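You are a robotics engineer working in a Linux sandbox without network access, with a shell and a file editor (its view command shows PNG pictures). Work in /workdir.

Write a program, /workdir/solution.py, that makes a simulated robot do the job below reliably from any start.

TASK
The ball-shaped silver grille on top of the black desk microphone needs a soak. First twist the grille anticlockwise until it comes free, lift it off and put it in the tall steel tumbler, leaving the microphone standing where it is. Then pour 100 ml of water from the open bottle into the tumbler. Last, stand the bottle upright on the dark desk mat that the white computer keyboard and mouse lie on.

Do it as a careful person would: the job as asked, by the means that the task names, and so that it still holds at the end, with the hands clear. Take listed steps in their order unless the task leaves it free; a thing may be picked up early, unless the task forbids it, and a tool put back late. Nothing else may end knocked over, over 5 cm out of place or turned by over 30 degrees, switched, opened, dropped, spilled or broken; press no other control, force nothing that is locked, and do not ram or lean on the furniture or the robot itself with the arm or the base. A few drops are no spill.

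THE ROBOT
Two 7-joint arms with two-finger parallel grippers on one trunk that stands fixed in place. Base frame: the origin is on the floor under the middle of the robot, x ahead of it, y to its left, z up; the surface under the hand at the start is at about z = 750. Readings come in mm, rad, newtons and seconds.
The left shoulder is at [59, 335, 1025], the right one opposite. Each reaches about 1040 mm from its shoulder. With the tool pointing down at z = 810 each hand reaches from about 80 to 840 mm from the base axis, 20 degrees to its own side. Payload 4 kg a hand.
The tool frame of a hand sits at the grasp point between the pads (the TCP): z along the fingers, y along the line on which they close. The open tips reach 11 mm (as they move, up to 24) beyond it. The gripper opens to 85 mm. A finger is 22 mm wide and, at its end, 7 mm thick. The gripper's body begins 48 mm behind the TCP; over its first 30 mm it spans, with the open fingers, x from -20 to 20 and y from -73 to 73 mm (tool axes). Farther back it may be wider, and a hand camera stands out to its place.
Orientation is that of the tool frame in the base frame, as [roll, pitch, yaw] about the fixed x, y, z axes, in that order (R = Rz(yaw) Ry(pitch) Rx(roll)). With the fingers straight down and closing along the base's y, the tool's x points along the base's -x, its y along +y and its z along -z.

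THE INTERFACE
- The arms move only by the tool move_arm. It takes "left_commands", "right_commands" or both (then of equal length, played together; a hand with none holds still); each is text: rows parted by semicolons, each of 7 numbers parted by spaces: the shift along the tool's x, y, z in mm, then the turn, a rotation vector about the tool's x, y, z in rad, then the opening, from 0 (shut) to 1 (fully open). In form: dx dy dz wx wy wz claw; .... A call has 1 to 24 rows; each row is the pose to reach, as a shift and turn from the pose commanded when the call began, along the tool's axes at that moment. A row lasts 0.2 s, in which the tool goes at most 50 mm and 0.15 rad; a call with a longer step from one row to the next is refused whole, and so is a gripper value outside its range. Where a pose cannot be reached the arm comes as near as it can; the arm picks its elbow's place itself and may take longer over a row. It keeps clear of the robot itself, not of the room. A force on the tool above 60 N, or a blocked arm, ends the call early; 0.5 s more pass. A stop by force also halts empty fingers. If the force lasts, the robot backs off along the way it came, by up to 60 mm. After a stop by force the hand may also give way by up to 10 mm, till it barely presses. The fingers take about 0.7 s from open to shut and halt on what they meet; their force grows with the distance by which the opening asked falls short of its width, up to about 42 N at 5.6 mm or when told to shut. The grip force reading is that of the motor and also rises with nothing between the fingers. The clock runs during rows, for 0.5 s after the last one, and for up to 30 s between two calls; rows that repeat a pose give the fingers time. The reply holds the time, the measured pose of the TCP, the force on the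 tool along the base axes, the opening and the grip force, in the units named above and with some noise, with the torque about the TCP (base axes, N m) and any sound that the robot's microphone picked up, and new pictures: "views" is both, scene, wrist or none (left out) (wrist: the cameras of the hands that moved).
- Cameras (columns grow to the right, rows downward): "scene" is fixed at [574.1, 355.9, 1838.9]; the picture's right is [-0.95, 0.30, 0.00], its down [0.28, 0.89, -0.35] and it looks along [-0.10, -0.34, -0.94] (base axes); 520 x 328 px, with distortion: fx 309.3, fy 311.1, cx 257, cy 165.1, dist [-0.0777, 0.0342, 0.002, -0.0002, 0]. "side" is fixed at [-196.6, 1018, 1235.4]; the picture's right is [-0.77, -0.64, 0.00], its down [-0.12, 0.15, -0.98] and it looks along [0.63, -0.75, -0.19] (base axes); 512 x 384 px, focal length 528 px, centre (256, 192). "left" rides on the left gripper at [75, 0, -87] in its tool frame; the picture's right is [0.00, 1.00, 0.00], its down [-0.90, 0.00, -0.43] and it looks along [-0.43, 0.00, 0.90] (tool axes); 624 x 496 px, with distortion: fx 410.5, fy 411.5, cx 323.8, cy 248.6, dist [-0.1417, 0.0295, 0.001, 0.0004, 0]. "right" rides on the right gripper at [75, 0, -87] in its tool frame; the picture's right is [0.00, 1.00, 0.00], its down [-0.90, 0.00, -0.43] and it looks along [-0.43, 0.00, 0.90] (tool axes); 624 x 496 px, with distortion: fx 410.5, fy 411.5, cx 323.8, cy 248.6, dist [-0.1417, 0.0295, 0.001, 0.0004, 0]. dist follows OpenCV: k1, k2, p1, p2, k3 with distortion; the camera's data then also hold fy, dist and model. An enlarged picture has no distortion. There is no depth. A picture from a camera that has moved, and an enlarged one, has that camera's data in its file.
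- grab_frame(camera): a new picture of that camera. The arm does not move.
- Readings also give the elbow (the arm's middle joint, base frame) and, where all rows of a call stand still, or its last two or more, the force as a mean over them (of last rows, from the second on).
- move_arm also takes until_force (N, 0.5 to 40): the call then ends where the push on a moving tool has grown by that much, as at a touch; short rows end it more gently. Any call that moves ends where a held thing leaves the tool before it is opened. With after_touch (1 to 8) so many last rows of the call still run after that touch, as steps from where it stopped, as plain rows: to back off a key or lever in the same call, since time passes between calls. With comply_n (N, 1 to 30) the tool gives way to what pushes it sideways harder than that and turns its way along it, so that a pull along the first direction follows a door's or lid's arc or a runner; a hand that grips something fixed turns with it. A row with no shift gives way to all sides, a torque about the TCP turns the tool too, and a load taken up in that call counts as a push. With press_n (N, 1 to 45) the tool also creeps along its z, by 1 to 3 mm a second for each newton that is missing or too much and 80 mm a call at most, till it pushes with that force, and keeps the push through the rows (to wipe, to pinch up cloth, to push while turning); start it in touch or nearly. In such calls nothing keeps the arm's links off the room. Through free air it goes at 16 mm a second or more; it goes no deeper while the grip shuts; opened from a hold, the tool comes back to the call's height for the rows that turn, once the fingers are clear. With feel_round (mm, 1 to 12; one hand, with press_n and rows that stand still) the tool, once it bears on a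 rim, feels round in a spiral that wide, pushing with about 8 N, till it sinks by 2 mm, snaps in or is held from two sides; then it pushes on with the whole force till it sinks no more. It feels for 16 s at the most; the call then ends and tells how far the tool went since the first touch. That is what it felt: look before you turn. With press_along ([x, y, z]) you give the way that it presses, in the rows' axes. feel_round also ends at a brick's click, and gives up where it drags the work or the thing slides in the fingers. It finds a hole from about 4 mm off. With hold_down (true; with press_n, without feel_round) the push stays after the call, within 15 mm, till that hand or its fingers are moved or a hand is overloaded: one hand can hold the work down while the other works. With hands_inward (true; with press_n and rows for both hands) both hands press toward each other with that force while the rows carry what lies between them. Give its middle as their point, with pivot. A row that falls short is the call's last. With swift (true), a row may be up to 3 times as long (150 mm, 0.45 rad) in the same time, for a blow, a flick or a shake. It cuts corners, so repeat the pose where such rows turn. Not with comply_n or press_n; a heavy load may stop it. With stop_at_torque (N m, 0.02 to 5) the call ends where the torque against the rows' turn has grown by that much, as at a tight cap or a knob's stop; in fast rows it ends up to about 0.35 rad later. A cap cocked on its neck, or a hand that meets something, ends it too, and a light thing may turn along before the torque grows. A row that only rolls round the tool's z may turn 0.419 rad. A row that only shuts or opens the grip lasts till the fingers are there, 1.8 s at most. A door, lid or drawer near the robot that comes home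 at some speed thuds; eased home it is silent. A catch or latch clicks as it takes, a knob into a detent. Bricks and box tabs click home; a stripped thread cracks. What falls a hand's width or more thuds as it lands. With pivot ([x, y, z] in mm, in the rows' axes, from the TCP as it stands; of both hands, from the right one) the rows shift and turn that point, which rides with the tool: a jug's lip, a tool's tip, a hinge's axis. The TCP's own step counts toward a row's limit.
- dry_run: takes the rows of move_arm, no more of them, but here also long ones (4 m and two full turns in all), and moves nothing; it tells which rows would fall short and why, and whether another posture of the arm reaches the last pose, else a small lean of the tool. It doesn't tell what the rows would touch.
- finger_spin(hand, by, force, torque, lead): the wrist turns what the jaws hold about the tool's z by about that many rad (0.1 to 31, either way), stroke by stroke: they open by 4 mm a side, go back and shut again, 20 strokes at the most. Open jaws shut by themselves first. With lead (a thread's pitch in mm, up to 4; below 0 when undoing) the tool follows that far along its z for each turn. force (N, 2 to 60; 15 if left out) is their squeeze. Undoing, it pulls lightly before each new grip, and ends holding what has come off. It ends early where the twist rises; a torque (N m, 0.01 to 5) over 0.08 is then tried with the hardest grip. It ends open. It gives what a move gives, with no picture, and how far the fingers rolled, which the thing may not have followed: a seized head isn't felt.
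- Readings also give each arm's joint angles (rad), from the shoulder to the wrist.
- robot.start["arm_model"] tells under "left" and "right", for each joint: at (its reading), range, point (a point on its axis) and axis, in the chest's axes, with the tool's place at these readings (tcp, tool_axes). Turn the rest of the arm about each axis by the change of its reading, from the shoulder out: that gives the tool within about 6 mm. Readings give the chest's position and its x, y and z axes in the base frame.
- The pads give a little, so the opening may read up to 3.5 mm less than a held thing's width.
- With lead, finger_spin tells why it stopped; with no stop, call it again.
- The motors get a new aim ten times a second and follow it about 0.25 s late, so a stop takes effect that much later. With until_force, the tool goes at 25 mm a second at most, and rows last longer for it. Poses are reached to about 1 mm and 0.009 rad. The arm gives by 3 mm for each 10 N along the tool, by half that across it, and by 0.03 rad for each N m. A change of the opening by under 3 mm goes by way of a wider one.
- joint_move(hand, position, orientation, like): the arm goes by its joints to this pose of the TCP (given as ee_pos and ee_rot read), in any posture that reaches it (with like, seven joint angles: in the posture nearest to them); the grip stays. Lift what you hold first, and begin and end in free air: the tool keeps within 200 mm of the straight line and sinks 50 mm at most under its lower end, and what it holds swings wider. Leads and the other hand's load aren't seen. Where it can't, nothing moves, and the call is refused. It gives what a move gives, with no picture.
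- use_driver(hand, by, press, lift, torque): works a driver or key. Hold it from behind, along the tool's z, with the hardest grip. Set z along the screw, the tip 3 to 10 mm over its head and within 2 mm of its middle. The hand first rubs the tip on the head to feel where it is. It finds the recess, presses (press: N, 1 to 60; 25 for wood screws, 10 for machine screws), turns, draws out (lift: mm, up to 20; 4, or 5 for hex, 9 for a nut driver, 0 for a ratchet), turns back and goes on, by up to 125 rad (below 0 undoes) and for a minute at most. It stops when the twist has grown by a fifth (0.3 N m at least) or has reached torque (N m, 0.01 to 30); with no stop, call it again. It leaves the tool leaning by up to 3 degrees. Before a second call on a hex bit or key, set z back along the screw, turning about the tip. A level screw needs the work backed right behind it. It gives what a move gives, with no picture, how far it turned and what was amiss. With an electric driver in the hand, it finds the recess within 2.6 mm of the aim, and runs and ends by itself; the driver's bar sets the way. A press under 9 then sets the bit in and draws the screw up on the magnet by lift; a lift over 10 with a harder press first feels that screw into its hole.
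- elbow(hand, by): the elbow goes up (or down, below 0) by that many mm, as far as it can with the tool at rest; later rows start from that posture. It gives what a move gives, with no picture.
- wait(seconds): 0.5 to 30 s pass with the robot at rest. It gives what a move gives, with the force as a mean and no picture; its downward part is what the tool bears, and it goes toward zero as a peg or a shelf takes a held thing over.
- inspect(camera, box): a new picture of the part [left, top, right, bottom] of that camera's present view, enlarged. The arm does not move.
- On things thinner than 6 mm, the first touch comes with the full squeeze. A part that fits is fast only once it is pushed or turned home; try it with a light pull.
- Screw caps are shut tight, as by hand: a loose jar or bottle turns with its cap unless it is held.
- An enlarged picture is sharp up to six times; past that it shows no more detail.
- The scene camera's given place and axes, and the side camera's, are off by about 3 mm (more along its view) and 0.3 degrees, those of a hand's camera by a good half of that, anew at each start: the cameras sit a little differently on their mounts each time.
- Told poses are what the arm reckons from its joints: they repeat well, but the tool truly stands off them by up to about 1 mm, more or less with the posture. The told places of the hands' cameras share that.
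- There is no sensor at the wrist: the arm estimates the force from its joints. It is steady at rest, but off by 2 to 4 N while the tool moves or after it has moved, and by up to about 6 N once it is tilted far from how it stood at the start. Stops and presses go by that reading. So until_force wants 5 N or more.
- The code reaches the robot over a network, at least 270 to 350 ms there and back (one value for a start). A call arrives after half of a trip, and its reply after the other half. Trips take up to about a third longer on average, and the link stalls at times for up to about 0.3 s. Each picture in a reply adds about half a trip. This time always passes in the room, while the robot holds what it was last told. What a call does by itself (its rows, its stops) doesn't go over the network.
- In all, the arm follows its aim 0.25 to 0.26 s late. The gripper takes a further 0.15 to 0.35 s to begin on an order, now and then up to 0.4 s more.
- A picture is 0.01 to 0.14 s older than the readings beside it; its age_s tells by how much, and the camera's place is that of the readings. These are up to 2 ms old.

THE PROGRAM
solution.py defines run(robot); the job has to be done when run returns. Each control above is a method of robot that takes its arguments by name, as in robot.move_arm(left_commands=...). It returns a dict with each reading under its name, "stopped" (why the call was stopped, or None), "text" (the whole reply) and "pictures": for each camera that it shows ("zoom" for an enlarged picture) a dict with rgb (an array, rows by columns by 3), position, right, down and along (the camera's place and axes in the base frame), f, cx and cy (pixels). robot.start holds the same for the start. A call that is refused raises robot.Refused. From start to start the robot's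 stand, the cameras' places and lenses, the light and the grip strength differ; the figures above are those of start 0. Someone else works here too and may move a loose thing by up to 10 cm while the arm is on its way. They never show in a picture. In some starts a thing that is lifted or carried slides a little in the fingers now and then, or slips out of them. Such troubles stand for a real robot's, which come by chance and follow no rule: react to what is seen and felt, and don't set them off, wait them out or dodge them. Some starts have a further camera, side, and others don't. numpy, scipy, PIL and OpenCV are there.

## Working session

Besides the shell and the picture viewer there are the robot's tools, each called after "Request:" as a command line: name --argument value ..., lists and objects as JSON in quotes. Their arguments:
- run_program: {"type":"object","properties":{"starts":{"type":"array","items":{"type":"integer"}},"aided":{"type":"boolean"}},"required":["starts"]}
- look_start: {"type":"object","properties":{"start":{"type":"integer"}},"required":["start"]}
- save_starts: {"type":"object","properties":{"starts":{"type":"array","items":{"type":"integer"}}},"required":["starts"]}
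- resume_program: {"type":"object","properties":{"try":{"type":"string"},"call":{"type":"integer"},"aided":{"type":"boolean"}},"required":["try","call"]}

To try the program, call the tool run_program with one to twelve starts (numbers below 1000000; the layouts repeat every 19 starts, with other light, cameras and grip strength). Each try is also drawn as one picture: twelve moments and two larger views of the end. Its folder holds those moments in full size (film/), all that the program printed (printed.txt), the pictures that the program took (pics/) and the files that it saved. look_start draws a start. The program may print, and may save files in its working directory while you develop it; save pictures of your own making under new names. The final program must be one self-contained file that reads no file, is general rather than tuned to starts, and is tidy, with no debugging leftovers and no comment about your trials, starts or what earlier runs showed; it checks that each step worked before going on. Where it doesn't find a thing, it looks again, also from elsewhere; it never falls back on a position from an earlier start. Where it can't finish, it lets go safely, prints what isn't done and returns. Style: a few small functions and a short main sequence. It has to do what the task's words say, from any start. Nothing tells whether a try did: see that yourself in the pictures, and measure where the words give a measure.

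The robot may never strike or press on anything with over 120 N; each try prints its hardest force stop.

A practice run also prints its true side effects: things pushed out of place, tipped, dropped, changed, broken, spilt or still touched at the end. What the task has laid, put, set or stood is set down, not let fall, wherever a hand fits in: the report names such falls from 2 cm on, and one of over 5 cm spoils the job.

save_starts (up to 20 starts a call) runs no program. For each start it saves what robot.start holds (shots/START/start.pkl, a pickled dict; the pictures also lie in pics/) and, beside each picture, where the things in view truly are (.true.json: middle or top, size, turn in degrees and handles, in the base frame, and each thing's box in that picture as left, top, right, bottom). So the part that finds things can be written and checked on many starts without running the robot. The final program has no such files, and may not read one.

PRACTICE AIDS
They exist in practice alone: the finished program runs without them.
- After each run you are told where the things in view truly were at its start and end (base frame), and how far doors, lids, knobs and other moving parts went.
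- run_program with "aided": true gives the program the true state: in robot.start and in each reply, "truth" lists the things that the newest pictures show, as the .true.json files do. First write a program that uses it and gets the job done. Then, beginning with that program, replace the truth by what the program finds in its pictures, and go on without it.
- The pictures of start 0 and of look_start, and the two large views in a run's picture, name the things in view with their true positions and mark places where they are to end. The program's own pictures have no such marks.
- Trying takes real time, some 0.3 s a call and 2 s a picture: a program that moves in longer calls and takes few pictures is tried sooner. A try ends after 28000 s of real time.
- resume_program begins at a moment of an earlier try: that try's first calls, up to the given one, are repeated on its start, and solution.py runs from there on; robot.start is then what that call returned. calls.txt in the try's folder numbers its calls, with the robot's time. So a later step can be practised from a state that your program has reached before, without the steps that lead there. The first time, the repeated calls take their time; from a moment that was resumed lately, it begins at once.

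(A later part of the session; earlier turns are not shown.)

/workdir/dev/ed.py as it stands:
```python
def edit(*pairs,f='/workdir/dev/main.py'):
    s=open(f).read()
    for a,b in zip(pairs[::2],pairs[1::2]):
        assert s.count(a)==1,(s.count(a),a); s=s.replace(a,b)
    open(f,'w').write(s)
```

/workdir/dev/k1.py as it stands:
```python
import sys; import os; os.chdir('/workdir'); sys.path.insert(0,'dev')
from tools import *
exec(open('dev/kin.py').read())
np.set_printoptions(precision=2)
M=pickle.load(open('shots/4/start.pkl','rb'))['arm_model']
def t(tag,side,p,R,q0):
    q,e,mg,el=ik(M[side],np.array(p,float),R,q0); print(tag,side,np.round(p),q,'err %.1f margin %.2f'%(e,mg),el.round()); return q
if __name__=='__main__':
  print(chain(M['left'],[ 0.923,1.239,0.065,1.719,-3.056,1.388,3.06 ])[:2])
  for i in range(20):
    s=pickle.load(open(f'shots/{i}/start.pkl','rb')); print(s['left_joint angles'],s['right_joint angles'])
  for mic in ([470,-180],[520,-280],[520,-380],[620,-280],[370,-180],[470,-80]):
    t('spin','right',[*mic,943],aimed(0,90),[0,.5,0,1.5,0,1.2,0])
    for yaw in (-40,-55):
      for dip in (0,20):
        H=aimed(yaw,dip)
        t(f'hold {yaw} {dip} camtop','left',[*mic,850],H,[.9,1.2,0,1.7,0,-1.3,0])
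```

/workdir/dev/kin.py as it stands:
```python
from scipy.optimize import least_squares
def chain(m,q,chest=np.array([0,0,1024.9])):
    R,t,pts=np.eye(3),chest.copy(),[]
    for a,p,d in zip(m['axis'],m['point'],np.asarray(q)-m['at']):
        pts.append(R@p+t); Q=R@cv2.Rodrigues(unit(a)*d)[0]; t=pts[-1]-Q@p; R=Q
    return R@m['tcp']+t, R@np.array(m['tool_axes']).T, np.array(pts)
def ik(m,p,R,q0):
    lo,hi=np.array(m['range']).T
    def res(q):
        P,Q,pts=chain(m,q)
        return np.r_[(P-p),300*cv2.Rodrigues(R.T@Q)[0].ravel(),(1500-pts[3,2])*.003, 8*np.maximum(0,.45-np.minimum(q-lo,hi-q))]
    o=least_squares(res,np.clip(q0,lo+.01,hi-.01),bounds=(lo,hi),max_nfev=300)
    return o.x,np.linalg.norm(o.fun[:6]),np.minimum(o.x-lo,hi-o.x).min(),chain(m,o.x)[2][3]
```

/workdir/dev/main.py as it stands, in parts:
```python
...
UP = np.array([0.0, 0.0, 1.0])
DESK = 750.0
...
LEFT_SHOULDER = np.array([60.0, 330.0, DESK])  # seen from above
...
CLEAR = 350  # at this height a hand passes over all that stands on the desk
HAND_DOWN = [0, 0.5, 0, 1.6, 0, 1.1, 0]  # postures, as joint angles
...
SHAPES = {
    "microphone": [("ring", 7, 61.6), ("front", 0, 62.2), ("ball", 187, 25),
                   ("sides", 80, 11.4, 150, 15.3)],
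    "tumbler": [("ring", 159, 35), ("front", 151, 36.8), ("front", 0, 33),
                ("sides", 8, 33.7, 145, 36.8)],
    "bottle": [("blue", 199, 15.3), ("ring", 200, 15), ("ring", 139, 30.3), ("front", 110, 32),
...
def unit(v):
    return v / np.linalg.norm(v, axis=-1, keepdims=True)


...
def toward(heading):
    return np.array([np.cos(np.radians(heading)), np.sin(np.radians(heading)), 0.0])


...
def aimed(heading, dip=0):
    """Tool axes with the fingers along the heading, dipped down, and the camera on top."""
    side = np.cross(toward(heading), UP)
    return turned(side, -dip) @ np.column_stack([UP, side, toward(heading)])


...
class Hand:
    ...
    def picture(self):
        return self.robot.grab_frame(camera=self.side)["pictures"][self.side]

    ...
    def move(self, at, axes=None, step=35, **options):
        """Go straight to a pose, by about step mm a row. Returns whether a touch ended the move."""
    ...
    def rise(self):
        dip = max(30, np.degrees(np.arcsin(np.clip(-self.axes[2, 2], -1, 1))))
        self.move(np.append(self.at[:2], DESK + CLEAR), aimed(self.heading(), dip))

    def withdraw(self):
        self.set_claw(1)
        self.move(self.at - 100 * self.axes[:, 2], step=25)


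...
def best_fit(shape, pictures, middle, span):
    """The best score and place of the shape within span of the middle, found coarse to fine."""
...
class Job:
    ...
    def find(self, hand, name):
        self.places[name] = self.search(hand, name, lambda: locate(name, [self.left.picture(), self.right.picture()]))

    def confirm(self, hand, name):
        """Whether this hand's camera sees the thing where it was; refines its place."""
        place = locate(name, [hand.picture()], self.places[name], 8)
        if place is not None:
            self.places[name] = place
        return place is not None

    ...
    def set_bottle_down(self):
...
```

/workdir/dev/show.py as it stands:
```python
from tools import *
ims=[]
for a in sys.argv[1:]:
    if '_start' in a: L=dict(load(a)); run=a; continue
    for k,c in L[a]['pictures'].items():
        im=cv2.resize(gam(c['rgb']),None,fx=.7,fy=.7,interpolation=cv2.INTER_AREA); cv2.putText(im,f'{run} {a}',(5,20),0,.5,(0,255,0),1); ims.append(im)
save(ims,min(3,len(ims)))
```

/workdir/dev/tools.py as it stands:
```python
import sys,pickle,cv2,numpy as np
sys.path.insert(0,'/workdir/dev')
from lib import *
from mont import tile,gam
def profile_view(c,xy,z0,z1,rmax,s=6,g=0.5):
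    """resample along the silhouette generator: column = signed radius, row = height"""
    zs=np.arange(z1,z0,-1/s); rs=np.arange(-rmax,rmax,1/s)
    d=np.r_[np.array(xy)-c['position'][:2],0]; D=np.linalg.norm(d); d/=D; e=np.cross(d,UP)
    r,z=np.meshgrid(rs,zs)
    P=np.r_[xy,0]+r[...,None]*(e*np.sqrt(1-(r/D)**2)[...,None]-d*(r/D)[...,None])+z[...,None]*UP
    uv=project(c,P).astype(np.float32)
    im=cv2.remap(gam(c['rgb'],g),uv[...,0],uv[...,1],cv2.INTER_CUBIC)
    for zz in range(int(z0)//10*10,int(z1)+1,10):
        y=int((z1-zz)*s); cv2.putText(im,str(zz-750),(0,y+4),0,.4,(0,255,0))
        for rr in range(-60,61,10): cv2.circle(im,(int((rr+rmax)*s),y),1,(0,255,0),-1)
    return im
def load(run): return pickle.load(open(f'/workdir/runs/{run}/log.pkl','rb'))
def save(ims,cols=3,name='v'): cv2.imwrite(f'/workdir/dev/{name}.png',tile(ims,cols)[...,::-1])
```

```bash
cd /workdir; python3 dev/show.py 008_start0 12 17 19 27 29 30; grep -h -A1 -E '^(7|9|4) .*(joint|move)' runs/008_start[12]/trace.txt | grep -v pic | cut -c1-150
```

```text
4 16 joint_ r [ 555.2 -410.4 1100. ] F [-0. -0.  1.] o 85.3 0.0 q [ 0.3  0.5  0.9  1.1 -0.4  1.7 -1.1] 
--
7 25 joint_ l [ 448.8 -213.  1099.4] F [1. 2. 1.] o 85.3 0.0 q [ 1.5  0.4  0.6  1.8 -0.5 -0.   0.2] 
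--
9 28 move_a l [ 449.7 -209.3  876.4] F [0. 2. 2.] o 85.3 0.1 q [ 1.4  1.2  0.5  2.1 -0.4 -1.4 -0.4] 
--
4 16 joint_ r [ 559.7 -362.2 1099.7] F [-0.  0. -1.] o 85.2 0.2 q [ 0.4  0.6  1.   1.1 -0.5  1.7 -1.1] 
--
7 25 joint_ l [ 449.2 -156.9 1100.4] F [ 3.  5. -1.] o 85.2 0.1 q [ 1.4  0.3  0.6  1.9 -0.3 -0.1  0.2] 
--
9 28 move_a l [ 447.6 -159.2  875. ] F [ 1.  6. -0.] o 85.2 0.0 q [ 1.3  1.2  0.4  2.2 -0.3 -1.6 -0.5] 
```

View /workdir/dev/v.png

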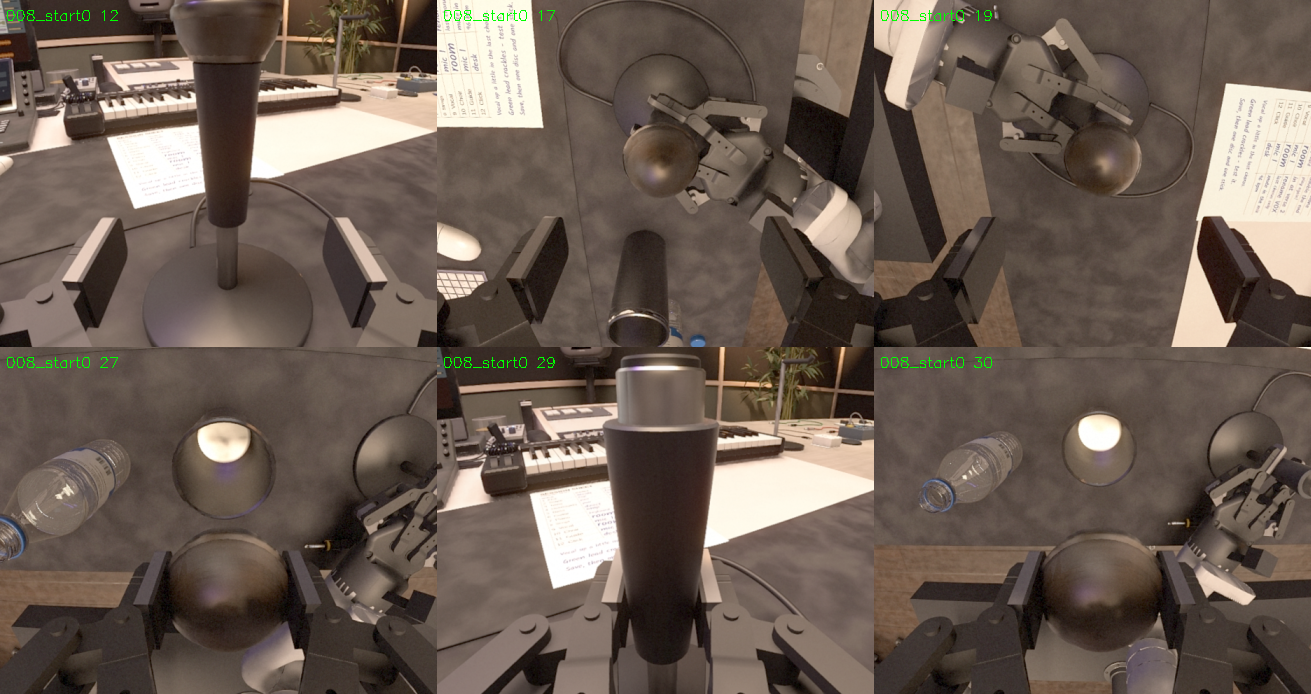

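```bash
cd /workdir/dev; python3 - <<'E'
from ed import edit
edit('''HAND_DOWN = [0, 0.5, 0, 1.6, 0, 1.1, 0]  # postures, as joint angles
HAND_AHEAD = [0.8, 0.6, 0, 1.9, 0, -0.7, 0]
HAND_ACROSS = [-0.3, 0.6, 0, 1.8, 1.7, -1.3, -0.5]
''','',
'''LEFT_SHOULDER = np.array([60.0, 330.0, DESK])  # seen from above
HAND_LENGTH = 305  # wrist to TCP
''','''LEFT_SHOULDER = np.array([60.0, 330.0, 1025.0])
UPPER_ARM, FOREARM, HAND_LENGTH = 421, 314, 309
''',
'def easy_heading(place):','''def posture(side, at, axes):
    """Joint angles for the pose with the elbow up and the wrist near the middle of its range."""
    mirror = 1 if side == "left" else -1
    wrist = at - HAND_LENGTH * axes[:, 2] - LEFT_SHOULDER * [1, mirror, 1]
    elbow = np.arccos(np.clip((wrist @ wrist - UPPER_ARM ** 2 - FOREARM ** 2) / (2 * UPPER_ARM * FOREARM), -1, 1))
    pan = np.arctan2(wrist[1], wrist[0])
    lean = np.arccos(unit(wrist)[2]) - np.arctan2(FOREARM * np.sin(elbow), UPPER_ARM + FOREARM * np.cos(elbow))
    a, b, c = (Rotation.from_euler("ZY", [pan, lean + elbow]).inv()
               * Rotation.from_matrix(axes * [-1, -1, 1])).as_euler("ZYZ")
    if axes[2, 2] > -0.5:  # a level hand: the wrist bends upward
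        a, b, c = a - np.copysign(np.pi, a), -b, c - np.copysign(np.pi, c)
    return [float(q) for q in (-mirror * pan, lean, 0, elbow, mirror * a, b, mirror * c)]


def easy_heading(place):''',
'def swing(self, at, axes, posture):','def swing(self, at, axes):',
'like=posture,','like=posture(self.side, at, axes),',
'dip = max(30, np','dip = max(15, np',
'[("ring", 159, 35), ("front", 151','[("ring", 158, 36.2), ("ring", 160, 33.2), ("front", 151',
'''        marks = []
''','''        marks, inside = [], []
''',
'''        total = total + np.maximum(np.hstack(marks).mean(1), 0) ** 4
''','''            inside.append(seen[..., 0] != 0)
        share = np.maximum(np.hstack(inside).mean(1), 0.75)
        total = total + np.maximum(np.hstack(marks).mean(1) / share, 0) ** 4
''',
'def take_from_side(self, name, height, width, wish, posture=None):','def take_from_side(self, name, height, width, wish):',
'((100, CLEAR, 30), (100, height + 25, 4), (62, height, 0))','((130, CLEAR, 15), (100, height + 25, 3), (62, height + 25, 0))',
'''            for back, up, dip in ((130, CLEAR, 15), (100, height + 25, 3), (62, height + 25, 0)):
                at = self.places[name] - toward(heading) * back + UP * up
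                if posture:
                    hand.swing(at, aimed(heading, dip), posture)
                    posture = None
                else:
                    hand.move(at, aimed(heading, dip))
''','''            for go, back, up, dip in ((hand.swing, 130, CLEAR, 15), (hand.move, 105, height + 25, 3),
                                      (hand.move, 62, height + 20, 0)):
                go(self.places[name] - toward(heading) * back + UP * up, aimed(heading, dip))
''',
'''                    return
                hand.withdraw()
            hand.rise()
''','''                    return
            hand.move(self.places[name] - toward(heading) * 120 + UP * (hand.at[2] - DESK))
            hand.rise()
''',
'aimed(-90, 90), HAND_DOWN)','aimed(-90, 90))',
'lambda place: -45, HAND_AHEAD)','lambda place: -45)',
'''            self.confirm(hand, "microphone")
            sights.append(self.places["microphone"])
''','''            sights.append(best_fit(SHAPES["mounted grille"], [hand.picture()], self.places["microphone"], 4)[1])
''',
'    "grille": [("ball", 24, 24.5)],\n','    "grille": [("ball", 24, 24.5)],\n    "mounted grille": [("ball", 187, 25)],\n',
'hand.swing(grille + UP * 300, axes, HAND_DOWN)','hand.swing(grille + UP * 300, axes)',
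'''            for back, up in ((20, 270), (10, 225)):
                hand.move(self.places["tumbler"] + [-back, 0, up], aimed(0, 90))
''','''            for offset in ((20, -70, 260), (5, -12, 240)):
                hand.move(self.places["tumbler"] + offset, aimed(0, 90))
''',
'self.left.swing(np.array([450, 330, DESK + CLEAR]), aimed(-85, 30), HAND_ACROSS)','self.left.swing(self.places["bottle"] + [0, 150, CLEAR], aimed(-90, 20))',
'self.right.move(self.places["tumbler"] + [-20, -110, CLEAR], aimed(0, 80))','self.right.move(self.places["tumbler"] - 150 * toward(65) + UP * CLEAR, aimed(65, 35))',
'''        hand.withdraw()
        hand.rise()

''','''        hand.withdraw()
        standing = self.confirm(hand, "bottle")
        hand.rise()
        return standing

''',
'''    def set_bottle_down(self):
''','''    def set_bottle_down(self):
        """Lower the bottle till it touches and let go. Returns whether it is seen standing there."""
''',
'''        self.set_bottle_down()
        self.find(self.left, "bottle")
''','''        if not self.set_bottle_down():
            self.find(self.left, "bottle")
''')
E
cat > t4.py <<'E'
from k1 import *
import main as Mn
for side,p,R in (('left',[382,-132,1100],Mn.aimed(-30,15)),('left',[430,-190,1100],Mn.aimed(-45,15)),('left',[470,330,1100],Mn.aimed(-91,15)),('left',[420,320,1100],Mn.aimed(-112,15)),('right',[507,-310,1100],Mn.aimed(-90,90)),('right',[440,-85,1100],Mn.aimed(65,35)),('right',[490,-185,1100],Mn.aimed(65,35))):
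    q=Mn.posture(side,np.array(p,float),R); P,Q,_=chain(M[side],q); print(np.array(q),P-p,np.abs(Q-R).max().round(3))
for run,keys,n,tr in (('006_start4',[1,2],'tumbler',[550,-50]),('007_start4',[0],'bottle',[520,100]),('008_start0',[0,1,10,12],'tumbler',[500,50]),('008_start0',[5,6,7],'microphone',[470,-180]),('008_start0',[8,9],'mounted grille',[471,-179]),('006_start4',[4],'grille',[548,-55]),('008_start0',[10,12],'grille',[500,50])):
    L=load(run)
    for k in keys:
        s,p=Mn.best_fit(Mn.SHAPES[n],list(L[k][1]['pictures'].values()),np.array([*tr,750.]),8); print(run,L[k][0],n,round(s,2),p[:2]-tr)
E
python3 t4.py
```

```text
[ 1.37  0.3   0.    2.17 -1.13 -0.93  0.62] [-0.75 -0.85 -0.57] 0.0
[ 1.1   0.35  0.    2.09 -0.5  -0.66  0.33] [-0.82 -1.18 -0.64] 0.0
[-0.62  0.65  0.    1.53  2.18 -1.9  -0.77] [ 0.35 -1.15 -0.78] 0.0
[-0.51  0.71  0.    1.41  2.37 -2.1  -0.66] [ 0.12 -1.06 -0.72] 0.0
[ 0.04  0.32  0.    1.3   0.    1.52 -1.62] [ 0.2   1.33 -0.86] 0.0
[ 0.06  0.02  0.    2.12 -1.21  0.88  1.85] [ 0.57  1.58 -0.51] 0.0
[-0.26  0.16  0.    1.96 -1.1   1.13  1.95] [ 0.89  1.45 -0.52] 0.0
006_start4 r tumbler 0.44 [ 0.5  -0.25]
006_start4 r tumbler 0.4 [ 0.5  -1.25]
007_start4 pre bottle 0.55 [ 0.75 -2.25]
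008_start0 1 tumbler 0.8 [ 0.   -1.75]
008_start0 2 tumbler 0.7 [-2.5 -2.5]
008_start0 27 tumbler 0.41 [-0.25  1.  ]
008_start0 30 tumbler 0.52 [-3.25 -0.5 ]
008_start0 8 microphone 0.65 [-1.75  1.75]
008_start0 10 microphone 0.77 [-0.75  0.  ]
008_start0 12 microphone 0.66 [-1.25  0.5 ]
008_start0 17 mounted grille 0.61 [-0.5   0.25]
008_start0 19 mounted grille 0.58 [-2.5   0.25]
006_start4 r grille 0.85 [-0.25  1.  ]
008_start0 27 grille 0.62 [-3.25 -3.5 ]
008_start0 30 grille 0.62 [-1.5   6.25]
```

```bash
cd /workdir; ls; ls dev; wc -l dev/main.py; cat dev/main.py
```

```text
dev
pics
runs
shots
solution.py
start0
e1.py
e2.py
e3.py
e4.py
ed.py
k1.py
k2.py
kin.py
lib.py
lv.py
m_left.png
m_right.png
m_scene.png
m_side.png
main.py
mont.py
show.py
summ.py
t1.py
t2.py
t3.py
t4.py
tools.py
v.png
vis.py
vol.py
wrap.py
632 dev/main.py
"""Soak the microphone's grille in the tumbler, then stand the bottle on the desk mat.

Lengths are in mm and angles in degrees. A thing's place is the middle of its foot.
"""
import warnings

import cv2
import numpy as np
from scipy import ndimage
from scipy.spatial.transform import Rotation

warnings.filterwarnings("ignore", "Gimbal lock")

UP = np.array([0.0, 0.0, 1.0])
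DESK = 750.0
WORK_AREA = np.array([540.0, 0.0, DESK]), (260, 480)  # middle and half sizes
LEFT_SHOULDER = np.array([60.0, 330.0, 1025.0])
UPPER_ARM, FOREARM, HAND_LENGTH = 421, 314, 309
CLEAR = 350  # at this height a hand passes over all that stands on the desk

# Outlines: (kind, height, radius), for sides also the upper height and radius.
SHAPES = {
    "microphone": [("ring", 7, 61.6), ("front", 0, 62.2), ("ball", 187, 25),
                   ("sides", 80, 11.4, 150, 15.3)],
    "tumbler": [("ring", 158, 36.2), ("ring", 160, 33.2), ("front", 151, 36.8), ("front", 0, 33),
                ("sides", 8, 33.7, 145, 36.8)],
    "bottle": [("blue", 199, 15.3), ("ring", 200, 15), ("ring", 139, 30.3), ("front", 110, 32),
               ("front", 67, 32.4), ("front", 3, 31.6), ("sides", 30, 32.4, 130, 32.4)],
    "grille": [("ball", 24, 24.5)],
    "mounted grille": [("ball", 187, 25)],
}
LEAST_FIT = {"microphone": 0.46, "tumbler": 0.5, "bottle": 0.45, "grille": 0.5}
GRILLE_WIDTH, GRILLE_GRIP, THREAD_PITCH = 51, 192, 2.0
HANDLE_WIDTH, HANDLE_GRIP = 27, 100
BOTTLE_WIDTH, BOTTLE_GRIP, BOTTLE_HEIGHT, BORE, MOUTH = 61, 105, 213, 30.7, 10.8
ML_PER_MM, FLOOR = np.pi * BORE ** 2 / 1000, 2
TUMBLER_HEIGHT = 160
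LIFT = 26  # the carried bottle's foot above the desk
WANTED_ML = 100


class Trouble(Exception):
    """The job cannot go on."""


class Slipped(Trouble):
    """The held thing has shifted in the fingers or left them."""


# ---------------------------------------------------------------- geometry

def unit(v):
    return v / np.linalg.norm(v, axis=-1, keepdims=True)


def apart(a, b):
    return np.linalg.norm((a - b)[..., :2], axis=-1)


def toward(heading):
    return np.array([np.cos(np.radians(heading)), np.sin(np.radians(heading)), 0.0])


def bearing(v):
    return np.degrees(np.arctan2(v[1], v[0]))


def turned(axis, angle):
    return Rotation.from_rotvec(axis * np.radians(angle)).as_matrix()


def aimed(heading, dip=0):
    """Tool axes with the fingers along the heading, dipped down, and the camera on top."""
    side = np.cross(toward(heading), UP)
    return turned(side, -dip) @ np.column_stack([UP, side, toward(heading)])


def posture(side, at, axes):
    """Joint angles for the pose with the elbow up and the wrist near the middle of its range."""
    mirror = 1 if side == "left" else -1
    wrist = at - HAND_LENGTH * axes[:, 2] - LEFT_SHOULDER * [1, mirror, 1]
    elbow = np.arccos(np.clip((wrist @ wrist - UPPER_ARM ** 2 - FOREARM ** 2) / (2 * UPPER_ARM * FOREARM), -1, 1))
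    pan = np.arctan2(wrist[1], wrist[0])
    lean = np.arccos(unit(wrist)[2]) - np.arctan2(FOREARM * np.sin(elbow), UPPER_ARM + FOREARM * np.cos(elbow))
    a, b, c = (Rotation.from_euler("ZY", [pan, lean + elbow]).inv()
               * Rotation.from_matrix(axes * [-1, -1, 1])).as_euler("ZYZ")
    if axes[2, 2] > -0.5:  # a level hand: the wrist bends upward
        a, b, c = a - np.copysign(np.pi, a), -b, c - np.copysign(np.pi, c)
    return [float(q) for q in (-mirror * pan, lean, 0, elbow, mirror * a, b, mirror * c)]


def easy_heading(place):
    """Heading of the level left hand at which its arm is half stretched."""
    far = apart(place, LEFT_SHOULDER)
    cosine = (far ** 2 + HAND_LENGTH ** 2 - 450 ** 2) / (2 * far * HAND_LENGTH)
    return bearing(place - LEFT_SHOULDER) - np.degrees(np.arccos(np.clip(cosine, -1, 1)))


def free_heading(place, others, wish):
    """Heading near the wish at which the level left hand reaches the place past the others."""
    def cost(heading):
        hand = place - np.outer(np.arange(0, HAND_LENGTH + 110, 10), toward(heading))
        crowding = sum(max(0, 135 - apart(hand, other).min()) for other in others)
        folding = max(0, 300 - apart(hand[-1], LEFT_SHOULDER))
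        return abs(heading - wish) + 3 * crowding + 3 * folding
    return min(wish + np.arange(-45, 46, 3), key=cost)


# ---------------------------------------------------------------- hands

class Hand:
    """One arm, moved by poses in the base frame."""

    def __init__(self, robot, side):
        self.robot, self.side, self.claw, self.held = robot, side, 1.0, 0
        self.read(robot.start)

    def read(self, reply):
        self.at = np.array(reply[self.side + "_ee_pos"], float)
        self.axes = Rotation.from_euler("xyz", reply[self.side + "_ee_rot"]).as_matrix()
        self.opening = reply[self.side + "_opening"]
        self.wrist = np.degrees(reply[self.side + "_joint angles"][-1])
        return reply["stopped"]

    def picture(self):
        return self.robot.grab_frame(camera=self.side)["pictures"][self.side]

    def rest(self, seconds):
        self.read(self.robot.wait(seconds=seconds))

    def follow(self, poses, **options):
        """Go through the poses, one a row. Returns whether a touch ended the move."""
        rows = [[*self.axes.T @ (at - self.at), *Rotation.from_matrix(self.axes.T @ axes).as_rotvec(),
                 self.claw] for at, axes in poses]
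        options[self.side + "_commands"] = ";".join(" ".join(f"{v:.4f}" for v in row) for row in rows)
        stopped = self.read(self.robot.move_arm(**options))
        if stopped and self.held:
            self.rest(0.5)
        if self.opening < self.held - 10:
            self.held = 0
            raise Slipped(f"the {self.side} hand lost its hold")
        if stopped and "until_force" not in options:
            raise (Slipped if self.held else Trouble)(stopped)
        return bool(stopped)

    def move(self, at, axes=None, step=35, **options):
        """Go straight to a pose, by about step mm a row. Returns whether a touch ended the move."""
        axes = self.axes if axes is None else axes
        turn = Rotation.from_matrix(axes @ self.axes.T).as_rotvec()
        count = int(min(23, max(np.linalg.norm(at - self.at) / step, np.linalg.norm(turn) / 0.12))) + 1
        touched = self.follow([(self.at + (at - self.at) * t, Rotation.from_rotvec(turn * t).as_matrix() @ self.axes)
                               for t in np.arange(1, count + 1) / count], **options)
        if not touched and np.linalg.norm(at - self.at) > 20:
            raise Trouble(f"the {self.side} hand cannot reach {at.round()}")
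        return touched

    def settle(self, at, axes=None, step=35):
        """Move, and take out the error that is left."""
        self.move(at, axes, step)
        self.move(at, axes)

    def swing(self, at, axes):
        stopped = self.read(self.robot.joint_move(
            hand=self.side, position=at.tolist(), like=posture(self.side, at, axes),
            orientation=Rotation.from_matrix(axes).as_euler("xyz").tolist()))
        if stopped:
            raise Trouble(stopped)

    def roll(self, angle):
        steps = np.linspace(0, angle, int(abs(angle) / 20) + 2)[1:]
        self.follow([(self.at, self.axes @ turned(UP, a)) for a in steps])

    def set_claw(self, claw):
        self.claw, self.held = claw, 0
        self.follow([(self.at, self.axes)])

    def grip(self, width):
        """Shut the fingers. Returns whether they hold something of that width, else opens them."""
        self.set_claw(0)
        if abs(self.opening - width) < 7:
            self.held = self.opening
        else:
            self.set_claw(1)
        return bool(self.held)

    def heading(self):
        return bearing(np.cross(UP, self.axes[:, 1]))

    def rise(self):
        dip = max(15, np.degrees(np.arcsin(np.clip(-self.axes[2, 2], -1, 1))))
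        self.move(np.append(self.at[:2], DESK + CLEAR), aimed(self.heading(), dip))

    def withdraw(self):
        self.set_claw(1)
        self.move(self.at - 100 * self.axes[:, 2], step=25)


# ---------------------------------------------------------------- seeing

def project(picture, points):
    frame = np.column_stack([picture["right"], picture["down"], picture["along"]])
    x, y, depth = np.moveaxis((points - picture["position"]) @ frame, -1, 0)
    x, y = x / np.maximum(depth, 1), y / np.maximum(depth, 1)
    k1, k2, p1, p2, k3 = picture.get("dist", np.zeros(5))
    rr = np.minimum(x * x + y * y, 2)
    gain = 1 + rr * (k1 + rr * (k2 + rr * k3))
    u = x * gain + 2 * p1 * x * y + p2 * (rr + 2 * x * x)
    v = y * gain + 2 * p2 * x * y + p1 * (rr + 2 * y * y)
    return np.stack([picture["cx"] + picture["f"] * u,
                     picture["cy"] + picture.get("fy", picture["f"]) * v], -1).astype(np.float32)


def sample(image, pixels):
    return cv2.remap(image, pixels[..., 0], pixels[..., 1], cv2.INTER_LINEAR)


def shades(picture, blur):
    """The picture's logarithm, in which contrast does not depend on the light."""
    return np.log(cv2.GaussianBlur(picture["rgb"].astype(np.float32), (0, 0), blur) + 12)


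def features(picture, blur):
    """For each pixel: the edge's direction as a double-angle vector, and how blue it is."""
    image = shades(picture, blur)
    slope = cv2.Sobel(image, -1, 1, 0) + 1j * cv2.Sobel(image, -1, 0, 1)
    power = (np.abs(slope) ** 2).sum(2)
    edge = (slope ** 2).sum(2) / (power + 4 * np.median(power) + 1e-6)
    blue = image[..., 1] + image[..., 2] - 2 * image[..., 0]
    return np.dstack([edge.real, edge.imag, np.clip(blue - np.median(blue), 0, 1)]).astype(np.float32)


def outline(shape, places, eye):
    """The lines that a round thing standing at each of the places shows to the eye."""
    away = unit((places[:, None] - eye) * [1, 1, 0] + 1e-6)
    side = np.cross(away, UP)
    for kind, height, radius, *top in shape:
        middle = places[:, None] + UP * height
        if kind == "sides":
            t = np.linspace(0, 1, 13)[:, None]
            for out in (side, -side):
                yield kind, middle + UP * (top[0] - height) * t + out * (radius + (top[1] - radius) * t)
        else:
            a = np.radians(np.arange(-180, 1 if kind in ("front", "blue") else 181, 12))[:, None]
            across = unit(np.cross(middle - eye, side)) if kind == "ball" else away
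            yield kind, middle + radius * (side * np.cos(a) + across * np.sin(a))


def fit(shape, places, views):
    """How well the views show the shape at each place: 1 for one perfect view, about 0 for none."""
    total = 0
    for picture, maps in views:
        marks, inside = [], []
        for kind, line in outline(shape, places, picture["position"]):
            pixels = project(picture, line)
            run = np.diff(pixels, axis=1) @ [1, 1j] + 1e-9
            seen = sample(maps, (pixels[:, 1:] + pixels[:, :-1]) / 2)
            marks.append(2 * seen[..., 2] if kind == "blue" else -(seen @ [1, 1j, 0] * run.conj() / run).real)
            inside.append(seen[..., 0] != 0)
        share = np.maximum(np.hstack(inside).mean(1), 0.75)
        total = total + np.maximum(np.hstack(marks).mean(1) / share, 0) ** 4
    return total ** 0.25


def grid(middle, span, step):
    xs, ys = (np.arange(-s, s + step / 2, step) for s in np.broadcast_to(span, 2))
    return middle + np.stack(np.meshgrid(xs, ys, [0]), -1).reshape(-1, 3)


def best_fit(shape, pictures, middle, span):
    """The best score and place of the shape within span of the middle, found coarse to fine."""
    coarse, fine = ([(p, features(p, blur)) for p in pictures] for blur in (2.0, 1.0))
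    places = grid(middle, span, 4)
    scores = np.concatenate([fit(shape, part, coarse) for part in np.array_split(places, len(places) // 2000 + 1)])
    found = []
    for _ in range(6):
        place = places[scores.argmax()]
        scores[apart(places, place) < 10] = -1
        for reach, step in ((7, 1), (1, 0.25)):
            near = grid(place, reach, step)
            score = fit(shape, near, fine)
            place = near[score.argmax()]
        found.append((score.max(), place))
    return max(found, key=lambda pair: pair[0])


def locate(name, pictures, middle=WORK_AREA[0], span=WORK_AREA[1]):
    score, place = best_fit(SHAPES[name], pictures, middle, span)
    return place if score >= LEAST_FIT[name] else None


def mat_spots(picture):
    """Places on the mat, midway between its front edge and the white keyboard, or None."""
    xs, ys = np.arange(450.0, 1100), np.arange(-200.0, 600, 4)
    gray = shades(picture, 0.6).mean(2)
    edges = []
    for slope in np.arange(-0.1, 0.1, 0.004):
        points = np.dstack(np.broadcast_arrays(xs[:, None] + slope * ys, ys, DESK + 2))
        top = sample(gray, project(picture, points))
        groove = np.clip(np.minimum(top[:-8], top[8:]) - top[4:-4], -0.1, 0.2)[:350].mean(1)
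        row = groove.argmax() + 4
        edges.append((groove.max() - np.median(groove), points[row], top[row:row + 290]))
    depth, edge, behind = max(edges, key=lambda e: e[0])
    white = ndimage.uniform_filter(behind, (9, 3)) > np.median(behind[:100]) + 0.7
    gap = white.argmax(0)
    keyboard = ndimage.binary_opening(gap > 140, np.ones(50))
    free = ndimage.binary_erosion(keyboard, np.ones(15))
    if depth < 0.03 or not free.any():
        return None
    return (edge + np.outer(gap / 2, [1, 0, 0]))[free]


def bottle_wall(hand, picture, heights, radius, facing):
    """The held bottle's wall unrolled: a row for each height; facing 0 is the far side."""
    around = np.radians(facing + np.arange(-36, 37, 1.5))
    local = np.broadcast_arrays(heights[:, None] - BOTTLE_GRIP, radius * np.sin(around), radius * np.cos(around))
    return sample(shades(picture, 1.0), project(picture, np.dstack(local) @ hand.axes.T + hand.at))


def label_top(hand, picture):
    """Height of the dark line at the label's top, which tells how the bottle sits in the hand."""
    heights = np.arange(96, 126, 0.25)
    line, above = (bottle_wall(hand, picture, heights + dz, 32, 180)[..., 0] for dz in (-0.7, 0.9))
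    return heights[np.median(above - line, axis=1).argmax()]


def water_level(hand, picture, low, high):
    """Height at which the water's even surface ends on the held bottle's far wall."""
    heights = np.arange(low, high, 0.25)
    beyond, rim, inner = (np.mean([bottle_wall(hand, picture, heights + dz, BORE, 0) for dz in band], 0)
                          for band in ((0.5, 1, 1.5, 2, 2.5), (-0.5, -1, -1.5, -2, -2.5), range(-22, -4, 3)))
    step = np.linalg.norm(beyond - inner, axis=2) - np.linalg.norm(rim - inner, axis=2)
    return heights[np.median(step, axis=1).argmax()]


# ---------------------------------------------------------------- pouring

def kept_ml(tilt):
    """What stays in the bottle at this tilt: its volume below the lip."""
    z = np.arange(1.5, BOTTLE_HEIGHT)
    radius = np.interp(z, [1, 8, 136, 145, 188, BOTTLE_HEIGHT], [BORE - 5, BORE, BORE, BORE - 2, 12.3, MOUTH])
    s = np.clip((MOUTH - (BOTTLE_HEIGHT - z) / np.tan(np.radians(tilt))) / radius, -1, 1)
    return (radius ** 2 * (np.arccos(s) - s * np.sqrt(1 - s * s))).sum() / 1000


def tilt_keeping(ml):
    tilts = np.arange(95, 55, -0.5)
    return np.interp(ml, [kept_ml(t) for t in tilts], tilts)


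def pour_pose(tumbler, tilt):
    """Pose of the left hand: the bottle beside the tumbler when upright, its lip over it when tilted."""
    heading = easy_heading(tumbler)
    ahead = np.cross(toward(heading), UP)
    lip = (tumbler + ahead * np.interp(tilt, [0, 45, 68], [-110, -35, -8])
           + UP * np.interp(tilt, [15, 45, 70], [BOTTLE_HEIGHT + LIFT, 212, TUMBLER_HEIGHT + 22]))
    lean = turned(toward(heading), tilt)
    return lip - lean @ (UP * (BOTTLE_HEIGHT - BOTTLE_GRIP) + ahead * MOUTH), lean @ aimed(heading)


# ---------------------------------------------------------------- the job

class Job:
    def __init__(self, robot):
        self.robot = robot
        self.left, self.right = Hand(robot, "left"), Hand(robot, "right")
        self.places = {}
        self.mat = None  # free places on the mat
        self.seat = None  # the label's height as seen right after gripping the bottle
        self.full = None  # ml in the bottle before pouring
        self.content = None  # ml that it should hold now
        self.tilt_error = 0.0  # how much more tilt the bottle needs than its shape suggests

    def search(self, hand, name, detect):
        """Run the detector where the hand is, then from other points above, till it finds the thing."""
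        middle = np.append(hand.at[:2], max(hand.at[2], DESK + CLEAR))
        for shift in (None, (-50, 0, 40), (40, 70, 0), (40, -70, 0), (-70, -70, 0), (-70, 70, 0)):
            if shift:
                hand.move(middle + shift)
            found = detect()
            if found is not None:
                return found
        raise Trouble(f"the {name} is nowhere to be seen")

    def find(self, hand, name):
        self.places[name] = self.search(hand, name, lambda: locate(name, [self.left.picture(), self.right.picture()]))

    def confirm(self, hand, name):
        """Whether this hand's camera sees the thing where it was; refines its place."""
        place = locate(name, [hand.picture()], self.places[name], 8)
        if place is not None:
            self.places[name] = place
        return place is not None

    def others(self, name):
        return [place for other, place in self.places.items() if other != name]

    def survey(self):
        pictures = [self.left.picture(), self.right.picture()]
        self.mat = self.search(self.left, "desk mat", lambda: mat_spots(self.left.picture()))
        for name, hand in (("microphone", self.right), ("tumbler", self.left), ("bottle", self.left)):
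            self.places[name] = locate(name, pictures)
            if self.places[name] is None:
                self.find(hand, name)

    def take_from_side(self, name, height, width, wish):
        """Grip a standing thing with the level left hand, looking at each stage of the way."""
        hand = self.left
        for _ in range(5):
            heading = free_heading(self.places[name], self.others(name), wish(self.places[name]))
            for go, back, up, dip in ((hand.swing, 130, CLEAR, 15), (hand.move, 105, height + 25, 3),
                                      (hand.move, 62, height + 20, 0)):
                go(self.places[name] - toward(heading) * back + UP * up, aimed(heading, dip))
                if not self.confirm(hand, name):
                    break
            else:
                hand.settle(self.places[name] + UP * height, aimed(heading), step=15)
                if hand.grip(width):
                    return
            hand.move(self.places[name] - toward(heading) * 120 + UP * (hand.at[2] - DESK))
            hand.rise()
            self.find(hand, name)
        raise Trouble(f"the {name} could not be gripped")

    def unscrew_grille(self):
        hand = self.right
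        hand.swing(self.places["microphone"] + UP * CLEAR + [40, -130, 0], aimed(-90, 90))
        self.find(hand, "microphone")
        self.take_from_side("microphone", HANDLE_GRIP, HANDLE_WIDTH, lambda place: -45)
        hand.move(self.places["microphone"] + UP * 280, aimed(-90, 90))
        sights = []
        for angle in (-180, 180):  # opposite views cancel the error of the camera's mount
            sights.append(best_fit(SHAPES["mounted grille"], [hand.picture()], self.places["microphone"], 4)[1])
            hand.roll(angle)
        self.places["microphone"] = np.mean(sights, 0)
        hand.settle(self.places["microphone"] + UP * GRILLE_GRIP, aimed(-90, 90), step=15)
        for _ in range(3):
            why = hand.read(self.robot.finger_spin(hand="right", by=-14, force=25, torque=1.5, lead=-THREAD_PITCH))
            if why and "come off" in why:
                break
        else:
            raise Trouble("the grille does not come free")
        hand.claw, hand.held = 0, hand.opening

    def pick_up_grille(self):
        """Find the fallen grille and grip it from above, with the camera turned away from its neighbours."""
        hand = self.right
        self.find(hand, "grille")
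        grille = self.places["grille"]
        nearest = min(self.others("grille"), key=lambda place: apart(place, grille))
        axes = aimed(bearing(grille - nearest), 90)
        hand.swing(grille + UP * 300, axes)
        hand.move(grille + UP * 130, axes)
        if self.confirm(hand, "grille"):
            hand.move(self.places["grille"] + UP * 29, axes, step=10, until_force=10)
            hand.grip(GRILLE_WIDTH - 2)
        del self.places["grille"]

    def carry_grille(self):
        """Bring the held grille into the tumbler's mouth, as deep as the fingers go, and let go."""
        hand = self.right
        hand.move(np.append(hand.at[:2], DESK + 260), step=12)
        hand.roll(hand.wrist)
        for _ in range(4):
            for offset in ((20, -70, 260), (5, -12, 240)):
                hand.move(self.places["tumbler"] + offset, aimed(0, 90))
                if not self.confirm(hand, "tumbler"):
                    break
            else:
                hand.move(self.places["tumbler"] + UP * (TUMBLER_HEIGHT + 45), aimed(0, 90))
                hand.move(self.places["tumbler"] + UP * (TUMBLER_HEIGHT + 23), step=5, until_force=7)
                hand.set_claw(0.72)
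                return
            hand.rise()
            self.find(hand, "tumbler")
        raise Trouble("the tumbler does not stay in view")

    def grille_is_in(self):
        """Look straight down into the tumbler."""
        self.right.move(self.places["tumbler"] + [-60, 0, 280], aimed(0, 80))
        return locate("grille", [self.right.picture()], self.places["tumbler"] + UP * 4, 4) is not None

    def put_grille_in(self):
        for _ in range(4):
            try:
                if not self.right.held:
                    self.pick_up_grille()
                if self.right.held:
                    self.carry_grille()
            except Slipped as slip:
                print("The grille slipped:", slip)
            if self.left.held:
                self.left.withdraw()
                self.left.rise()
                self.left.swing(self.places["bottle"] + [0, 150, CLEAR], aimed(-90, 20))
            if not self.right.held:
                self.right.rise()
                self.right.claw = 1
                if self.grille_is_in():
                    return
        raise Trouble("the grille is not in the tumbler")

    def take_bottle(self):
        hand = self.left
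        self.find(hand, "bottle")
        self.take_from_side("bottle", BOTTLE_GRIP, BOTTLE_WIDTH, easy_heading)
        self.seat = label_top(hand, hand.picture())
        hand.move(hand.at + UP * LIFT, step=9)

    def carry_bottle(self, goal, heading):
        """Carry the bottle low and upright, round the tumbler on the hand's side."""
        hand, tumbler = self.left, self.places["tumbler"]
        ends = [[(bearing(at - tumbler) - h) % 360 + h, apart(at, tumbler), h]
                for at, h in ((hand.at, hand.heading()), (goal, heading))]
        count = int(np.clip(apart(hand.at, goal) / 8, 3, 24))
        eased = (1 - np.cos(np.pi * np.arange(1, count + 1) / count)) / 2
        hand.follow([(tumbler + toward(angle) * far + UP * (BOTTLE_GRIP + LIFT), aimed(h))
                     for angle, far, h in np.outer(1 - eased, ends[0]) + np.outer(eased, ends[1])])

    def set_bottle_down(self):
        """Lower the bottle till it touches and let go. Returns whether it is seen standing there."""
        hand = self.left
        if hand.held:
            hand.move(hand.at, aimed(bearing(hand.axes[:, 2])))
            hand.move(np.append(hand.at[:2], DESK + BOTTLE_GRIP - 2), step=2, until_force=8)
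        self.places["bottle"] = np.append(hand.at[:2], DESK)
        hand.withdraw()
        standing = self.confirm(hand, "bottle")
        hand.rise()
        return standing

    def gauge(self):
        """The ml in the upright, held bottle."""
        hand = self.left
        hand.rest(1.0)
        picture = hand.picture()
        slide = label_top(hand, picture) - self.seat
        if abs(slide) > 4:
            raise Slipped("it sits differently in the fingers")
        window = self.content / ML_PER_MM + FLOOR + np.array([-10, 12]) if self.content else np.array([114, 155])
        self.content = (water_level(hand, picture, *window + slide) - slide - FLOOR) * ML_PER_MM
        return self.content

    def tip_bottle(self, tilt):
        """Tilt the bottle over the tumbler, let it run dry at that tilt, and right it again."""
        hand, tumbler = self.left, self.places["tumbler"]
        try:
            hand.follow([pour_pose(tumbler, t) for t in np.linspace(5, 70, 14)])
            hand.follow([pour_pose(tumbler, t) for t in np.linspace(70, tilt, 16)])
            hand.move(*pour_pose(tumbler, tilt))
            hand.rest(4.0)
        finally:
            reached = np.degrees(np.arccos(np.clip(hand.axes[2, 0], -1, 1)))
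            hand.follow([pour_pose(tumbler, t) for t in reached * (1 - np.linspace(0, 1, 21)[1:] ** 1.3)])
        return reached

    def pour_rest(self):
        """Pour in rounds, each short of the mark and corrected by the level that the last one left."""
        reached = None
        for _ in range(7):
            if not self.confirm(self.right, "tumbler"):
                self.find(self.right, "tumbler")
            tumbler = self.places["tumbler"]
            self.carry_bottle(pour_pose(tumbler, 0)[0], easy_heading(tumbler))
            content = self.gauge()
            self.full = self.full or content
            missing = WANTED_ML - (self.full - content)
            if missing < 5:
                print(f"Poured {self.full - content:.0f} ml.")
                return
            if reached:
                self.tilt_error = reached - tilt_keeping(content)
            share = missing - 30 if missing > 60 else missing
            reached = None
            if self.confirm(self.right, "tumbler"):
                self.content -= share
                reached = self.tip_bottle(tilt_keeping(self.content) + self.tilt_error)
        raise Trouble("too little water comes out")

    def stand_on_mat(self):
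        spot = min(self.mat, key=lambda s: apart(s, self.left.at)
                   + 10 * sum(max(0, 200 - apart(s, other)) for other in self.others("bottle")))
        self.carry_bottle(spot, free_heading(spot, self.others("bottle"), easy_heading(spot)))
        if not self.set_bottle_down():
            self.find(self.left, "bottle")
        if apart(self.mat, self.places["bottle"]).min() > 50:
            raise Slipped("it does not stand on the mat")

    def with_bottle(self, action):
        """Do the action with the bottle in hand, gripping it anew whenever it slips."""
        for _ in range(5):
            try:
                if not self.left.held:
                    self.take_bottle()
                return action()
            except Slipped as slip:
                print("The bottle slipped:", slip)
                self.set_bottle_down()
        raise Trouble("the bottle keeps slipping")

    def pour_water(self):
        self.right.move(self.places["tumbler"] - 150 * toward(65) + UP * CLEAR, aimed(65, 35))
        self.with_bottle(self.pour_rest)

    def put_bottle_away(self):
        self.with_bottle(self.stand_on_mat)

    def let_go(self):
        """Set down what the hands hold and draw them back."""
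        for hand in (self.right, self.left):
            try:
                if hand.held:
                    hand.move(np.append(hand.at[:2], DESK + 25), step=5, until_force=8)
                hand.withdraw()
            except (Trouble, self.robot.Refused) as trouble:
                print(f"The {hand.side} hand could not draw back:", trouble)


def run(robot):
    job = Job(robot)
    steps = [("find the things", job.survey),
             ("unscrew the grille", job.unscrew_grille),
             ("put the grille in the tumbler", job.put_grille_in),
             ("pour the water", job.pour_water),
             ("stand the bottle on the mat", job.put_bottle_away)]
    for index, (_, step) in enumerate(steps):
        try:
            step()
        except (Trouble, robot.Refused) as trouble:
            job.let_go()
            print(f"Stopped: {trouble}. Not done: {', '.join(name for name, _ in steps[index:])}.")
            return
    print("Done.")
```

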